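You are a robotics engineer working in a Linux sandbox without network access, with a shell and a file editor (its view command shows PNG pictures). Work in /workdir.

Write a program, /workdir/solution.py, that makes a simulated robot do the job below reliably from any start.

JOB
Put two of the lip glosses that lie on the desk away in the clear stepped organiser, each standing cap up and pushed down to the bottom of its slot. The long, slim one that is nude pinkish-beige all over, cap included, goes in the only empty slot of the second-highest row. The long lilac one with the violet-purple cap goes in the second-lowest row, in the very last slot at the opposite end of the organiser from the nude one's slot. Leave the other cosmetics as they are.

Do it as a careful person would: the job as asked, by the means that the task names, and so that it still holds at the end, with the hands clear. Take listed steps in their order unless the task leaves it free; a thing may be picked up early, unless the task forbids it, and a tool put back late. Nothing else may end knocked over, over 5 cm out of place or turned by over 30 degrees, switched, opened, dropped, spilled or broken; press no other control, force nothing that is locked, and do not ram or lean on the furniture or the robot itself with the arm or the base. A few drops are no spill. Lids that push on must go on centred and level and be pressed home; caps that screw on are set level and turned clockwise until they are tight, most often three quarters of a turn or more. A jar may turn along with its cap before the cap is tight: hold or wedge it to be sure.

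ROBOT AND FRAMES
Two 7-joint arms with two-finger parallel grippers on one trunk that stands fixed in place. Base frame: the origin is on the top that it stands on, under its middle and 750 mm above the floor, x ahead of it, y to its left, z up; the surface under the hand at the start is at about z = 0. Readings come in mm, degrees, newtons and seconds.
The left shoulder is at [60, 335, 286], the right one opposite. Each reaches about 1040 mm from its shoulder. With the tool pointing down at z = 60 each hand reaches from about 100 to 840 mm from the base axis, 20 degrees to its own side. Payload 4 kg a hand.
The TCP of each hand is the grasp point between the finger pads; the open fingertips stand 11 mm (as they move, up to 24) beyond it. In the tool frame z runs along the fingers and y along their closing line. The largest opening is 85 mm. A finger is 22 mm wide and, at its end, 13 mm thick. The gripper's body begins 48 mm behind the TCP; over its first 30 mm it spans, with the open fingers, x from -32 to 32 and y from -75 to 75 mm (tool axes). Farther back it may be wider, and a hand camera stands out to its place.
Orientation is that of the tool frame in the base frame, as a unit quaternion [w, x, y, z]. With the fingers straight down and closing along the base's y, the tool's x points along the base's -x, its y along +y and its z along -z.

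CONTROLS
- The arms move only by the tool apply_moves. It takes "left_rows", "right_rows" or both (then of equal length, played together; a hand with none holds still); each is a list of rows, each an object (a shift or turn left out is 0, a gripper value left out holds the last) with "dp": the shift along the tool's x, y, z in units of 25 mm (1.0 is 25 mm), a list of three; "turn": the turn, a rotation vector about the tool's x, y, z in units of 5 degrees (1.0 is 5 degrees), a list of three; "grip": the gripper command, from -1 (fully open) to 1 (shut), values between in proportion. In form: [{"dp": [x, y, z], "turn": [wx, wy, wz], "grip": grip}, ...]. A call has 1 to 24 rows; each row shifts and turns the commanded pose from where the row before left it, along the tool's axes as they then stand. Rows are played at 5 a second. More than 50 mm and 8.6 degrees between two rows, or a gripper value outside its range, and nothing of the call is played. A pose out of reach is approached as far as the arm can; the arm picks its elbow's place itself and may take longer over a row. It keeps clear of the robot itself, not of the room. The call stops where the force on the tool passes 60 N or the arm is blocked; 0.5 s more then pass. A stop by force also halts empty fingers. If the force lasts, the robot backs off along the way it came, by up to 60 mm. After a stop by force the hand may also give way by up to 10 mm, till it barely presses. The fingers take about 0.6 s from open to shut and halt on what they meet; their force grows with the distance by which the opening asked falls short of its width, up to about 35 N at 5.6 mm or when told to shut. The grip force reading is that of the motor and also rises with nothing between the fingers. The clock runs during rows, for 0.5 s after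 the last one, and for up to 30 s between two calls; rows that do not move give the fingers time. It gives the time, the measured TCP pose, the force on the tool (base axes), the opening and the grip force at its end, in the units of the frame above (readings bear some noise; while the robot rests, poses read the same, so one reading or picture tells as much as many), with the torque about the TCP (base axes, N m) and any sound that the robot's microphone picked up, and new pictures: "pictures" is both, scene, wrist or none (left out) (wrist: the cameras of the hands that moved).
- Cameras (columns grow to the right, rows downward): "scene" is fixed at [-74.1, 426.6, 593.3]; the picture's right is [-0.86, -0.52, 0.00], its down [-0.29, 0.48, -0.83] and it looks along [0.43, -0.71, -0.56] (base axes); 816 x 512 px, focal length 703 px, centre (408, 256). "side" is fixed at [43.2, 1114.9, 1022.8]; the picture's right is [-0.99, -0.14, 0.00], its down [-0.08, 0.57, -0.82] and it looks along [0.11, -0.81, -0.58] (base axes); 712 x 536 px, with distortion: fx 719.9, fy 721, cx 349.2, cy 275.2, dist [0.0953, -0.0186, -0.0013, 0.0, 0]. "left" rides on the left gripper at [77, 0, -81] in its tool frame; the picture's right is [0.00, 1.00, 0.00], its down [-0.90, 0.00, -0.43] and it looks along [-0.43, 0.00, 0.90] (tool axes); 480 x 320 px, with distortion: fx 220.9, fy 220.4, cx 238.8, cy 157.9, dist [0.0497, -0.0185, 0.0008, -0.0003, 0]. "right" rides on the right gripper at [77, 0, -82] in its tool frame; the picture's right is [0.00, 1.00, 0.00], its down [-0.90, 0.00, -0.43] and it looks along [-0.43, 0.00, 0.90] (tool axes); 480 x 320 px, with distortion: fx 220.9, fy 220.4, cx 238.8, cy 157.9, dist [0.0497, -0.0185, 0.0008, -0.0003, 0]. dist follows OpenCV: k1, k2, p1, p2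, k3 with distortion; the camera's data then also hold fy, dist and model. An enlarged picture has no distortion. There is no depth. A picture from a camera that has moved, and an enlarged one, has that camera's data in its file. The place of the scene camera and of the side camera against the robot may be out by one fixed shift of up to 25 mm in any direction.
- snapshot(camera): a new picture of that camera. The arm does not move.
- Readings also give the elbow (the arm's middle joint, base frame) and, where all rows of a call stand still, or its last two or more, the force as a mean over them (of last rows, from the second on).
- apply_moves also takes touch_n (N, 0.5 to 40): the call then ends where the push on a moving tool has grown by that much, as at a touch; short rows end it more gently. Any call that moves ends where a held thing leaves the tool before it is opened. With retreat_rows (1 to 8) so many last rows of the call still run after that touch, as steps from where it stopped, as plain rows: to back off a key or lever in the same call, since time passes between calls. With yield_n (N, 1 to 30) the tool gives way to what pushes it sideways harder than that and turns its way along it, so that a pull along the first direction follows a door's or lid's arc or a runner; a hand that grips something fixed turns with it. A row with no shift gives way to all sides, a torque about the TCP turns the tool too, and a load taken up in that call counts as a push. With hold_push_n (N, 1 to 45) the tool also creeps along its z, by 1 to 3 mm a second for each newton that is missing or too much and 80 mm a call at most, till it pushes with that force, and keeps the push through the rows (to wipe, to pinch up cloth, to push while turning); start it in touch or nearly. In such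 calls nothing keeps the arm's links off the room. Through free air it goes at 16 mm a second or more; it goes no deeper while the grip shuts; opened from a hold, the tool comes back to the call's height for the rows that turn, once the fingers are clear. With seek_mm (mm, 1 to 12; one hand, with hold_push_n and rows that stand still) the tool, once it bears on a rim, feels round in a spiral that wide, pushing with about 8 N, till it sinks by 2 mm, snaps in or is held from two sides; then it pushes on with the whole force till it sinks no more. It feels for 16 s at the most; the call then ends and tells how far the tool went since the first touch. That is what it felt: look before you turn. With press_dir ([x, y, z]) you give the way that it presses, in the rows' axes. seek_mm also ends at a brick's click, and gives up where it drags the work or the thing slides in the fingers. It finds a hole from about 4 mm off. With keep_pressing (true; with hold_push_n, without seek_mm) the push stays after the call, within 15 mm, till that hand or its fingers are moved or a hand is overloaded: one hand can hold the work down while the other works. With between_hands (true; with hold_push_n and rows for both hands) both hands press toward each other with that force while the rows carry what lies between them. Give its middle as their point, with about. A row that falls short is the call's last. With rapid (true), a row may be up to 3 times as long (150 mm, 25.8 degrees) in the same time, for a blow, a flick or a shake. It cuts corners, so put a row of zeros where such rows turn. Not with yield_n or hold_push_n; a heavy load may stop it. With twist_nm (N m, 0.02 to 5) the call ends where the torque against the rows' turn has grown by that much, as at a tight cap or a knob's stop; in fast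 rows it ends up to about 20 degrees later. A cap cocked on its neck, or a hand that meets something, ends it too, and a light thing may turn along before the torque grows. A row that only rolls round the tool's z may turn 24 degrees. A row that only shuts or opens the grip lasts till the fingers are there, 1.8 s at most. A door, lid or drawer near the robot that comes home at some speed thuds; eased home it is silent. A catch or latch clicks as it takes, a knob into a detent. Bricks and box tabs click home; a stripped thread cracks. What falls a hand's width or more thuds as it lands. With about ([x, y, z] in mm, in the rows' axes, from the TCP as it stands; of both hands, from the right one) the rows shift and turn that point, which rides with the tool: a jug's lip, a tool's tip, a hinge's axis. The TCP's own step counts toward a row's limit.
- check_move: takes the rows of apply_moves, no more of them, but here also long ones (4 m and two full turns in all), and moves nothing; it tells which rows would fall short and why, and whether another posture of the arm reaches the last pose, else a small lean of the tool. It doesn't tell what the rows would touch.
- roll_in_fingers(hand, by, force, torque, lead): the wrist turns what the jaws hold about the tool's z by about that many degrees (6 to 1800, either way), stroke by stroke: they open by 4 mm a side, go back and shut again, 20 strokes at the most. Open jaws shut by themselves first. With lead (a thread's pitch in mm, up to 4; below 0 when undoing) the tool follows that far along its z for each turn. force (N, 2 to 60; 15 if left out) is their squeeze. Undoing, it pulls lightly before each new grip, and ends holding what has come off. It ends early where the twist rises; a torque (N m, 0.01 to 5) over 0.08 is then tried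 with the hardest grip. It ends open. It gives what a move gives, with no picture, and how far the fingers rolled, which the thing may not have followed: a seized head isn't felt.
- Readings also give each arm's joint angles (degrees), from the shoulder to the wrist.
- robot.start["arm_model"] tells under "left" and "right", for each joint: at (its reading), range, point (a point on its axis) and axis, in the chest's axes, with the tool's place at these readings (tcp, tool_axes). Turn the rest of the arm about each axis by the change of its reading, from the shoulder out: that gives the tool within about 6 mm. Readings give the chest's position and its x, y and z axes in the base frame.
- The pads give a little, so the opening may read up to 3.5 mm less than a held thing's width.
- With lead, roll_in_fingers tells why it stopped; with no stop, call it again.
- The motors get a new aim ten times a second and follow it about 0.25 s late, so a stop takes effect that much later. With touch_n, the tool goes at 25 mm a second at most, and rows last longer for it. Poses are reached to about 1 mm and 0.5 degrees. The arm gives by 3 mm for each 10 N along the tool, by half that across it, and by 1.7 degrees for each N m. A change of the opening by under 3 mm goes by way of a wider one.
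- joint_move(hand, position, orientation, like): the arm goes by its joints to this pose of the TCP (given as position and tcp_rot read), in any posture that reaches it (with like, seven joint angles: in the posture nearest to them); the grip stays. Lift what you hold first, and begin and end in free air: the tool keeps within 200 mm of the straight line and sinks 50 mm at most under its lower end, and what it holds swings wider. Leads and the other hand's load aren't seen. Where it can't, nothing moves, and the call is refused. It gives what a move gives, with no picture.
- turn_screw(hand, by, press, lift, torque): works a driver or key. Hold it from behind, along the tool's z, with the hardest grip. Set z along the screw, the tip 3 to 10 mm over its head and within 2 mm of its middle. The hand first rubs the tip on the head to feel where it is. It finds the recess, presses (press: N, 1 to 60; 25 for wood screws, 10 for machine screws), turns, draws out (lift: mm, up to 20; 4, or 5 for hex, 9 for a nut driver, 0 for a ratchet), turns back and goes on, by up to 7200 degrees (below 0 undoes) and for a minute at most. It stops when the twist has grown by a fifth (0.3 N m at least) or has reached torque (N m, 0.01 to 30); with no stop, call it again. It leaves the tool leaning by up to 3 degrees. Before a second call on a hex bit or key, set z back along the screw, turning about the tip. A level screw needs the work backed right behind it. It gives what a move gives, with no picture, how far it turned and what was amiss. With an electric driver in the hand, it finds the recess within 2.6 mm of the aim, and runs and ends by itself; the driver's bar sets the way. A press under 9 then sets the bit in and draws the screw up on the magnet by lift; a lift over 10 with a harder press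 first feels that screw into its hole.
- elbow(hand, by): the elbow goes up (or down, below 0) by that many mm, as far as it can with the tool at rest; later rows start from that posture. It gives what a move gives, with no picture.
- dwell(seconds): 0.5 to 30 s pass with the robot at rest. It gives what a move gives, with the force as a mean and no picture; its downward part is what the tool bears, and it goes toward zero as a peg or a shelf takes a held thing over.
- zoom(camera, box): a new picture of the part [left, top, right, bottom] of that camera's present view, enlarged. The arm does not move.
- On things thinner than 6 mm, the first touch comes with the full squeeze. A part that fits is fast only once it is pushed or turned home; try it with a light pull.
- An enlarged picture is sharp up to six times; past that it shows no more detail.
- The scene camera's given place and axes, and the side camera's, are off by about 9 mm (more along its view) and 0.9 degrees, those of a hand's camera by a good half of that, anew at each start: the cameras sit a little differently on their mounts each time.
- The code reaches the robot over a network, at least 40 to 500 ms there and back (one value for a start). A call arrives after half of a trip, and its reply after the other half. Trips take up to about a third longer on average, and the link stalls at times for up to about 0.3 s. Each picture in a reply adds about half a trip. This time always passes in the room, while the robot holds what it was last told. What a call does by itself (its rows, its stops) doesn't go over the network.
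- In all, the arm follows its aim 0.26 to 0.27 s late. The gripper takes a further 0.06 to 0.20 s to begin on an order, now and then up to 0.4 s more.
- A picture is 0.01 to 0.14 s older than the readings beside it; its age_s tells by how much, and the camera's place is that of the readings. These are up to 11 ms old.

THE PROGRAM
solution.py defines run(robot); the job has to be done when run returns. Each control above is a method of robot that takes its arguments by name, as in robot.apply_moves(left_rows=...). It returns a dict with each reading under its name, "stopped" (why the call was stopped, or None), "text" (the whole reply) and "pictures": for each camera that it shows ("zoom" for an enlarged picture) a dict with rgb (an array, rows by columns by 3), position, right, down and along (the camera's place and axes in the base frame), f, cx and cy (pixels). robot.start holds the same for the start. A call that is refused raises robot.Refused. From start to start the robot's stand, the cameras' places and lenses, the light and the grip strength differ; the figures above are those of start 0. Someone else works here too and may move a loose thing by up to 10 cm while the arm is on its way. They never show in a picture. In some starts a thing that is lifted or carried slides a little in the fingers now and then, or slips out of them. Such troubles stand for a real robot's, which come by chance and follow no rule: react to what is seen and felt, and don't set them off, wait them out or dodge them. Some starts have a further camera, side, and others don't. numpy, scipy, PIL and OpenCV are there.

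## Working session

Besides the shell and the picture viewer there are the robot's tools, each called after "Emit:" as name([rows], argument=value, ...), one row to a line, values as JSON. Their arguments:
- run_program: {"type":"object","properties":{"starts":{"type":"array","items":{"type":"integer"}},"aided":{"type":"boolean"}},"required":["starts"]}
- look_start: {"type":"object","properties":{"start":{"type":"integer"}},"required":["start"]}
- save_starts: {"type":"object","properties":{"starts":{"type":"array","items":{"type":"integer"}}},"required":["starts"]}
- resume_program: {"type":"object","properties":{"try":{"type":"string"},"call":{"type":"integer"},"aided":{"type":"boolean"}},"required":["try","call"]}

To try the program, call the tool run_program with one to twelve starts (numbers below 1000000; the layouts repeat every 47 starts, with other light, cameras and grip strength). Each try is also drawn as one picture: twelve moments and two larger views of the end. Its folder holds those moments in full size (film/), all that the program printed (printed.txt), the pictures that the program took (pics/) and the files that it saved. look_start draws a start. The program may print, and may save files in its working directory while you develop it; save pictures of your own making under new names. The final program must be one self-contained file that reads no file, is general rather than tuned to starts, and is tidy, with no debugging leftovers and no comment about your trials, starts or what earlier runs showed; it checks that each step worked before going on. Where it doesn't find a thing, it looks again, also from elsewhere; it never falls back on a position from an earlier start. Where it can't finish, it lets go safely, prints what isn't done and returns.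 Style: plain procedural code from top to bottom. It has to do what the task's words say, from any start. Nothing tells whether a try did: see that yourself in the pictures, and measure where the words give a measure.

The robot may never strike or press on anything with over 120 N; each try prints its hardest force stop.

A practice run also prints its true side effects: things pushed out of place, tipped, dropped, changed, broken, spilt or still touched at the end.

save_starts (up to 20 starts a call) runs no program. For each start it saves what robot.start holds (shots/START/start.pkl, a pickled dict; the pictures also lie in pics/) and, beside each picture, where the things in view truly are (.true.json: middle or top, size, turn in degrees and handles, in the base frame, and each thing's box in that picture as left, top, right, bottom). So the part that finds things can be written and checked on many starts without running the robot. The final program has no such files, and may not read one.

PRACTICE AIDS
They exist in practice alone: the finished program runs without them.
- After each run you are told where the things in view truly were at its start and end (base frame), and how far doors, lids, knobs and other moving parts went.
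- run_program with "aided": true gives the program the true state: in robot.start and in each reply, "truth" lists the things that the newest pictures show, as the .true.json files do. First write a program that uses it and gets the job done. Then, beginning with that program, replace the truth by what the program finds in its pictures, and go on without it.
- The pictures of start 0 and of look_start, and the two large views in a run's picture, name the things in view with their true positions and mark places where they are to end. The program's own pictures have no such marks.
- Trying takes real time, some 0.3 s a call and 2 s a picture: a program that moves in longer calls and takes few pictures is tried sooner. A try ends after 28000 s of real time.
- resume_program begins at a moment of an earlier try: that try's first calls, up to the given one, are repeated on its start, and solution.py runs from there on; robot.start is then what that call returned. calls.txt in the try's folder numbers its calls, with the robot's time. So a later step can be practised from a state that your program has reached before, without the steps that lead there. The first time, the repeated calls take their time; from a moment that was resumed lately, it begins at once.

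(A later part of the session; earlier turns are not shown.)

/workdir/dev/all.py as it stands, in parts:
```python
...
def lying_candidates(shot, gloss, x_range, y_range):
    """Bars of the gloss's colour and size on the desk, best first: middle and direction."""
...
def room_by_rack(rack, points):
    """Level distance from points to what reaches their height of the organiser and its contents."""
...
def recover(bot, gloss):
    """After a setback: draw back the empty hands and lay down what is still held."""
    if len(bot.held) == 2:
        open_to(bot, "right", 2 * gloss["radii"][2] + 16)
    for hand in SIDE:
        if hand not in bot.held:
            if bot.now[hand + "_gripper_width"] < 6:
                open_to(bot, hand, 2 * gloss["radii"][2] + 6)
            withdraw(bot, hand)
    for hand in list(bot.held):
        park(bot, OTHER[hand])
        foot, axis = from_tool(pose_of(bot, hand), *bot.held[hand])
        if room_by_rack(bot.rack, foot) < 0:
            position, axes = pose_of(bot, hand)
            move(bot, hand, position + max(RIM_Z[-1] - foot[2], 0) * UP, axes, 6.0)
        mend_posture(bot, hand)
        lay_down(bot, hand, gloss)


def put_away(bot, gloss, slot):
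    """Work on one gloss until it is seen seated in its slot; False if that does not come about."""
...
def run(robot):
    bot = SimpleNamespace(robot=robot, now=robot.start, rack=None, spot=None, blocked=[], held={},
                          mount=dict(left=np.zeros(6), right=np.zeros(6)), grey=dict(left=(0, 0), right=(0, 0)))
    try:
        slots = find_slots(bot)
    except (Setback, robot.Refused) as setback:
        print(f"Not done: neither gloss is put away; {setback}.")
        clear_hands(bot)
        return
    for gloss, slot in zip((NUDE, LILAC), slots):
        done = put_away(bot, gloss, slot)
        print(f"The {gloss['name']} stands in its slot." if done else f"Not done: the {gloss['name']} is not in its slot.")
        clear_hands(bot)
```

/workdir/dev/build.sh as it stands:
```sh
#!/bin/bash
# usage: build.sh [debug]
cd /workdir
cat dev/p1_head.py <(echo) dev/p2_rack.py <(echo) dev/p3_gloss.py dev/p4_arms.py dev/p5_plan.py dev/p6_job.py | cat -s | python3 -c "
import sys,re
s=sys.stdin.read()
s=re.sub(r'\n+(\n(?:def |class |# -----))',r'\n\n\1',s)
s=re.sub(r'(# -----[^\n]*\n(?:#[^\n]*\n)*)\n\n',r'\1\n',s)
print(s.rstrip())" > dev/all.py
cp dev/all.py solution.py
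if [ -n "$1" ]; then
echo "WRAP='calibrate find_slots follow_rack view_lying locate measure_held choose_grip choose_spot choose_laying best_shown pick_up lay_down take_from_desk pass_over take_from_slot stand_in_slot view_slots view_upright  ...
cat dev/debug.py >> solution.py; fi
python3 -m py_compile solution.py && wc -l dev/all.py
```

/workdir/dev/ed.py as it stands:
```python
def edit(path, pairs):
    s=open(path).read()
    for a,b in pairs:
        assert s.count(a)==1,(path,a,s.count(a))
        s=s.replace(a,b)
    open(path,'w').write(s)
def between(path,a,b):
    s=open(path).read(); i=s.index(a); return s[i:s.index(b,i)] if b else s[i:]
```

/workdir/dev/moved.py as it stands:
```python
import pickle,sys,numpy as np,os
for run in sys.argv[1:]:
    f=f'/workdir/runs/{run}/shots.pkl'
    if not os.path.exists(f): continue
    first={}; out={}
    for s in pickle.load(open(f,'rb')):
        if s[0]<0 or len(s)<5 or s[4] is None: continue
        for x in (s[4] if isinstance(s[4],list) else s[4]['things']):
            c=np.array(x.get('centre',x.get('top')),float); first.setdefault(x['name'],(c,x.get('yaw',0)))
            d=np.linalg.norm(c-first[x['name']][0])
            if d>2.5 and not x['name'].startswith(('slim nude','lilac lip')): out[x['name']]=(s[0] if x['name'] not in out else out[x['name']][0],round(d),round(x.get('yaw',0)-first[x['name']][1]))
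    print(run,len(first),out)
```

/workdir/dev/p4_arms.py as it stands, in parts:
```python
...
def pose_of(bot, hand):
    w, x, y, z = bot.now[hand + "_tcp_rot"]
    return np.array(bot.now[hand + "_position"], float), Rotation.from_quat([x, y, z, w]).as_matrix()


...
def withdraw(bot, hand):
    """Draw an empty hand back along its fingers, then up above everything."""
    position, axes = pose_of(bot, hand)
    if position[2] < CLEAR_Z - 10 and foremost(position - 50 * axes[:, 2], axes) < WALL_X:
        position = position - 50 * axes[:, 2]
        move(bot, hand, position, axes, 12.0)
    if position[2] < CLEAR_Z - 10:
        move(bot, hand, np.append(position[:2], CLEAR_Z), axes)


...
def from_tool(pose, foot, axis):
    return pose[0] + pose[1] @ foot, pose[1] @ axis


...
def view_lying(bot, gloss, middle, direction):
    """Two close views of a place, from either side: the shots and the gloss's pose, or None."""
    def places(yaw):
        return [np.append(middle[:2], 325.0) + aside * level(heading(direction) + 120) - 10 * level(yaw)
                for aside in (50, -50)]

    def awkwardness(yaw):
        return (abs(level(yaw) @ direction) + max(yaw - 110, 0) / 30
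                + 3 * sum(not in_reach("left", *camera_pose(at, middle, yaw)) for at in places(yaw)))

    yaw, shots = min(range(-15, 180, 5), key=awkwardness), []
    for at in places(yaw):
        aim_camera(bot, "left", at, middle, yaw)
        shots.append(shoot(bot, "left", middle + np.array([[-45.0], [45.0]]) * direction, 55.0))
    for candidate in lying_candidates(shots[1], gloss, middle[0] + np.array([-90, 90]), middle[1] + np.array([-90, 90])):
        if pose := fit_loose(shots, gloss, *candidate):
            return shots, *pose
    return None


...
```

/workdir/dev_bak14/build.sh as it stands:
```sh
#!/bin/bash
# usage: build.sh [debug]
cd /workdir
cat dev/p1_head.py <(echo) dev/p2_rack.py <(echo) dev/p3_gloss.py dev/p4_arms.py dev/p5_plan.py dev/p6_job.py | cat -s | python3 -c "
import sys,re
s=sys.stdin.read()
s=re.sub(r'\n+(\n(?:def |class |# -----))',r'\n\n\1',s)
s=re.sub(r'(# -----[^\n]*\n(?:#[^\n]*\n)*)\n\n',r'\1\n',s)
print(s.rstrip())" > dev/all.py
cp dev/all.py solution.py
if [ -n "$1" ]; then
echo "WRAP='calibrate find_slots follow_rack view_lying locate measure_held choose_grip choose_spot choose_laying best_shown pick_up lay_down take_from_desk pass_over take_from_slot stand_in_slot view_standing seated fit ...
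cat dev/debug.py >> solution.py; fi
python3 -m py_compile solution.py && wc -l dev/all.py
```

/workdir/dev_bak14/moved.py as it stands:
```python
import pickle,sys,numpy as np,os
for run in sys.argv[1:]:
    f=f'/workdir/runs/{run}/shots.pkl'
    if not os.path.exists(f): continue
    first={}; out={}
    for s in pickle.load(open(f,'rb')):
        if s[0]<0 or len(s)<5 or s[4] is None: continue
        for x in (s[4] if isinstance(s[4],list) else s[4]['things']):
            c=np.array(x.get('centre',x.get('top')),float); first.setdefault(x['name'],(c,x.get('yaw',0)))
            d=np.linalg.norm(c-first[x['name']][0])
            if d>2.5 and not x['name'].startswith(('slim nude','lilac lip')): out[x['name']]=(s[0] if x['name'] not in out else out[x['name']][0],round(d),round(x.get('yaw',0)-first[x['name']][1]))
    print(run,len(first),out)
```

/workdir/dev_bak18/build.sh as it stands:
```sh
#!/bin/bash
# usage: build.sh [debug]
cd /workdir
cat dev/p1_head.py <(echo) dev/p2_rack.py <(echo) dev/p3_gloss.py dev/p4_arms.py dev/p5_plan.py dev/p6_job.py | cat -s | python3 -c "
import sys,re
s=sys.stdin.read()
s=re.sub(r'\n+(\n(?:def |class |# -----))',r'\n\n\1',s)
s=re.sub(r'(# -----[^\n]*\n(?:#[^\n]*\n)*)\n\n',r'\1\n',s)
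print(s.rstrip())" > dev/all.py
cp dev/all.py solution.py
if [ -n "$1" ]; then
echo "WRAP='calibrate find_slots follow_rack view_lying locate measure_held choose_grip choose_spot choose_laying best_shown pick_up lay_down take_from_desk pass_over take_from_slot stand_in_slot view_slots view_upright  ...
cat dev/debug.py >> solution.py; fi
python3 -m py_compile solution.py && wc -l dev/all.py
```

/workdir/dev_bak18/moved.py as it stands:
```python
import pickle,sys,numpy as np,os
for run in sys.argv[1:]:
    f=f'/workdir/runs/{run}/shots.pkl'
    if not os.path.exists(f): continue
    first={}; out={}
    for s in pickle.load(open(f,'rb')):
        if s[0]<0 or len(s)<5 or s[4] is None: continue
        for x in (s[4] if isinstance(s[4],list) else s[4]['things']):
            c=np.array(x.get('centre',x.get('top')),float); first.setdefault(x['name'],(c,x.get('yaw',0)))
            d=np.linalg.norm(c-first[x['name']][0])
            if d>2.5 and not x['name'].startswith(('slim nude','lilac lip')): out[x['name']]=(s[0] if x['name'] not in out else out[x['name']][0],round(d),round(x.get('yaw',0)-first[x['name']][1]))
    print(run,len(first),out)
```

```bash
cd /workdir; cat dev/events.py; python3 dev/events.py 019_start57 019_start58 019_start44 019_start48 019_start56 019_start60 019_start63 019_start55; python3 dev/moved.py $(ls runs | grep ^019)
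```

```text
import sys,re,numpy as np
def lines(run):
    for l in open(f'/workdir/runs/{run}/log.txt'):
        m=re.match(r' *(\d+) +([\d.]+) +\. (\w) (\d+) \[([^]]*)\] w ([\d.-]+) F \[([^]]*)\] q \[([^]]*)\] # (.*) ## ?(.*)',l)
        if m:
            T={}
            for t in re.finditer(r'(slim nude|lilac lip|second ro) \[([^]]*)\] y([\d.-]+) t([\d.]*)',m[9]): T[t[1][0:2]]=(np.array(t[2].split(','),float),float(t[3]),float(t[4] or 0))
            yield dict(n=int(m[1]),t=float(m[2]),h=m[3],p=np.array(m[5].split(),float),w=float(m[6]),T=T,x=m[10])
        elif 'SETBACK' in l and re.search('! (take_from|stand_in|view_standing|pass_over)',l) or 'Error' in l and (l:='0 SETBACK'+l): yield dict(msg=l.split('SETBACK')[1].strip()[:60],n=l.split()[0])
f=lambda v:' '.join(f'{x:.0f}' for x in v)
for run in sys.argv[1:]:
    print('==',run); prev={}; last=None; held={}
    for e in lines(run):
        if 'msg' in e: print('   !',e['n'],e['msg']); continue
        h=e['h']; p=prev.get(h); g=None
        for k in ('sl','li'):
            if k in e['T'] and np.linalg.norm(e['T'][k][0]-e['p'])<110 and e['w']<19.5 and abs(e['w']-(13 if k=='sl' else 17))<2.4: g=k
        if p and p['w']>e['w']+3 and g and h not in held and np.linalg.norm(p['p']-e['p'])<4: held[h]=(g,e['t'],e['p'],np.linalg.norm(e['T'][g][0]-e['p']),e['T'][g][2])
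        elif h in held:
            k,t0,p0,d0,tilt0=held[h]
            if k in e['T']:
                c,yaw,tilt=e['T'][k]; d=np.linalg.norm(c-e['p'])
                if e['w']<6 or 'left the tool' in e['x']: print(f"  {e['n']} {h} {k} LOST {e['t']-t0:.1f}s after grip at [{f(p0)}], hand now [{f(e['p'])}], thing [{f(c)}] y{yaw} t{tilt}"); del held[h]
                elif e['w']>p['w']+3: del held[h]
                elif abs(d-d0)>2 or (abs(tilt-tilt0)>2.5 and not (abs(tilt-tilt0)>35)): print(f"  {e['n']} {h} {k} slid {e['t']-t0:.1f}s after grip: dist {d0:.0f}->{d:.0f} tilt {tilt0}->{tilt} hand [{f(e['p'])}] w{e['w']}"); held[h]=(k,t0,p0,d,tilt)
                else: held[h]=(k,t0,p0,d0,tilt if abs(tilt-tilt0)>35 else tilt0)
        elif last:
            for k in e['T']:
                if k in last['T'] and not any(v[0]==k for v in held.values()) and np.linalg.norm(e['T'][k][0]-last['T'][k][0])>5: print(f"  {e['n']} {k} moved [{f(last['T'][k][0])}]->[{f(e['T'][k][0])}] y{e['T'][k][1]} t{e['T'][k][2]} hand {h} [{f(e['p'])}]")
        prev[h]=e; last=e
== 019_start57
  59 l sl LOST 5.6s after grip at [373 325 26], hand now [377 339 107], thing [329 368 7] y-140.0 t90.0
   ! 59 it slipped out of the fingers
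  99 r sl LOST 5.1s after grip at [382 260 160], hand now [366 199 193], thing [375 211 25] y177.0 t104.0
   ! 99 it slipped out of the fingers
  128 l sl slid 7.4s after grip: dist 17->17 tilt 104.0->113.0 hand [377 299 76] w13.1
  129 l sl slid 9.9s after grip: dist 17->17 tilt 113.0->94.0 hand [375 332 73] w13.1
  155 l sl LOST 4.3s after grip at [378 337 26], hand now [375 344 83], thing [374 334 7] y-57.0 t90.0
   ! 155 it slipped out of the fingers
  186 l sl LOST 5.7s after grip at [385 339 26], hand now [380 347 101], thing [354 338 7] y-116.0 t90.0
   ! 186 it slipped out of the fingers
== 019_start58
  40 l sl LOST 1.9s after grip at [319 70 26], hand now [319 70 60], thing [364 73 7] y-87.0 t90.0
   ! 40 it slipped out of the fingers
  69 l sl LOST 5.6s after grip at [320 71 26], hand now [322 274 71], thing [357 218 7] y-94.0 t90.0
   ! 69 it slipped out of the fingers
  156 l li LOST 2.4s after grip at [266 33 24], hand now [266 34 58], thing [266 42 8] y-7.0 t89.0
   ! 156 it slipped out of the fingers
   ! 182 a finger came down on something
  228 l li LOST 2.0s after grip at [364 270 26], hand now [364 271 61], thing [361 272 8] y-88.0 t89.0
   ! 228 it slipped out of the fingers
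== 019_start44
  41 l sl LOST 4.0s after grip at [317 72 25], hand now [318 208 61], thing [355 123 7] y-89.0 t90.0
   ! 41 it slipped out of the fingers
  70 l sl LOST 4.3s after grip at [319 121 25], hand now [327 273 60], thing [362 262 7] y-90.0 t90.0
   ! 70 it slipped out of the fingers
  100 l sl LOST 6.8s after grip at [374 262 26], hand now [382 289 121], thing [375 266 7] y-167.0 t90.0
   ! 100 it slipped out of the fingers
  217 r li slid 5.4s after grip: dist 68->70 tilt 46.0->2.0 hand [361 127 156] w18.4
== 019_start48
  73 r sl slid 16.7s after grip: dist 88->91 tilt 2.0->2.0 hand [363 -29 196] w13.2
  115 l li LOST 6.0s after grip at [267 85 25], hand now [357 325 58], thing [377 333 8] y159.0 t89.0
   ! 115 it slipped out of the fingers
  143 l li LOST 2.0s after grip at [372 333 26], hand now [373 333 61], thing [387 335 8] y98.0 t89.0
   ! 143 it slipped out of the fingers
== 019_start56
  133 l li LOST 6.9s after grip at [363 221 26], hand now [378 246 107], thing [365 246 8] y124.0 t89.0
   ! 133 it slipped out of the fingers
  160 l li LOST 2.3s after grip at [363 251 26], hand now [364 251 60], thing [367 236 8] y119.0 t89.0
   ! 160 it slipped out of the fingers
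== 019_start60
  122 l li LOST 2.0s after grip at [268 85 26], hand now [268 85 60], thing [269 92 8] y-5.0 t89.0
   ! 122 it slipped out of the fingers
  170 l li LOST 6.2s after grip at [367 323 26], hand now [378 346 105], thing [358 344 8] y-163.0 t89.0
   ! 170 it slipped out of the fingers
== 019_start63
  47 l sl slid 4.8s after grip: dist 50->52 tilt 90.0->96.0 hand [318 322 60] w12.9
  48 l sl slid 7.5s after grip: dist 52->50 tilt 96.0->91.0 hand [316 320 26] w12.9
   ! 119 a finger came down on something
  145 l li LOST 2.0s after grip at [267 91 26], hand now [265 93 61], thing [275 93 8] y-4.0 t89.0
   ! 145 it slipped out of the fingers
== 019_start55
  59 l sl slid 6.4s after grip: dist 22->25 tilt 90.0->45.0 hand [380 293 123] w13.0
  115 l li slid 5.4s after grip: dist 26->27 tilt 89.0->94.0 hand [352 278 60] w15.6
  116 l li slid 8.0s after grip: dist 27->27 tilt 94.0->91.0 hand [348 275 27] w15.6
  134 l li slid 6.4s after grip: dist 17->23 tilt 89.0->95.0 hand [381 298 110] w16.2
   ! 139 it has shifted too far in the fingers
  142 l li slid 25.1s after grip: dist 23->24 tilt 95.0->126.0 hand [371 271 120] w16.2
  143 l li slid 27.5s after grip: dist 24->23 tilt 126.0->109.0 hand [370 261 117] w16.2
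  144 l li slid 32.3s after grip: dist 23->22 tilt 109.0->99.0 hand [369 260 38] w16.2
  174 l li LOST 4.9s after grip at [371 265 26], hand now [363 284 87], thing [368 260 8] y-75.0 t89.0
   ! 174 it slipped out of the fingers
019_start44 55 {}
019_start48 55 {}
019_start54 53 {}
019_start55 56 {}
019_start56 57 {}
019_start57 59 {'blush pink lip gloss': (115, 11, 0), 'blush pink lip gloss wand': (117, 10, 0)}
019_start58 55 {}
019_start59 53 {}
019_start60 56 {}
019_start61 53 {}
019_start62 54 {}
019_start63 54 {'red and white lipstick': (168, 3, 0), 'coral lip gloss wand': (187, 3, -1)}
```

```bash
cd /workdir; python3 dev/events.py $(ls runs | grep -E '^01[4-9]') 2>/dev/null | grep -E "==|moved" | grep -B1 moved | head -40; dev/build.sh; awk 'length>120{print FILENAME": "FNR": "length}' solution.py; python3 -m pyflakes solution.py 2>&1 | head; python3 - <<'E'
import ast,re
s=open('/workdir/solution.py').read(); t=ast.parse(s)
names=[n.name for n in t.body if isinstance(n,(ast.FunctionDef,ast.ClassDef))]
for n in t.body:
    if isinstance(n,ast.Assign):
        for x in ast.walk(n.targets[0]):
            if isinstance(x,ast.Name): names.append(x.id)
    if isinstance(n,(ast.Import,ast.ImportFrom)): names+= [a.asname or a.name for a in n.names]
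for n in names:
    if len(re.findall(r'\b'+n+r'\b',s))<2: print('unused',n)
for f in ast.walk(t):
    if isinstance(f,ast.FunctionDef):
        st={x.id for x in ast.walk(f) if isinstance(x,ast.Name) and isinstance(x.ctx,ast.Store)}|{a.arg for a in f.args.args}
        ld={x.id for x in ast.walk(f) if isinstance(x,ast.Name) and isinstance(x.ctx,ast.Load)}
        if st-ld-{'_'}: print(f.name,st-ld-{'_'})
E
```

```text
== 017_start32
  162 li moved [358 206 8]->[357 201 8] y78.0 t89.0 hand l [363 270 61]
1256 dev/all.py
solution.py: 771: 121
solution.py: 1255: 123
python3.13: No module named pyflakes
recover {'axis'}
```

```bash
cd /workdir; python3 - <<'E'
exec(open('dev/ed.py').read())
edit('dev/p4_arms.py',[('''    for candidate in lying_candidates(shots[1], gloss, middle[0] + np.array([-90, 90]), middle[1] + np.array([-90, 90])):
''','''    for candidate in lying_candidates(shots[1], gloss, *(middle[:2, None] + (-90, 90))):
''')])
edit('dev/p6_job.py',[('''        foot, axis = from_tool(pose_of(bot, hand), *bot.held[hand])
        if room_by_rack(bot.rack, foot) < 0:
            position, axes = pose_of(bot, hand)
''','''        position, axes = pose_of(bot, hand)
        foot = position + axes @ bot.held[hand][0]
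        if room_by_rack(bot.rack, foot) < 0:
'''),('''        done = put_away(bot, gloss, slot)
        print(f"The {gloss['name']} stands in its slot." if done else f"Not done: the {gloss['name']} is not in its slot.")
''','''        if put_away(bot, gloss, slot):
            print(f"The {gloss['name']} stands in its slot.")
        else:
            print(f"Not done: the {gloss['name']} is not in its slot.")
''')])
E
dev/build.sh debug; awk 'length>120{print FILENAME": "FNR": "length}' dev/all.py
```

```text
1258 dev/all.py
```

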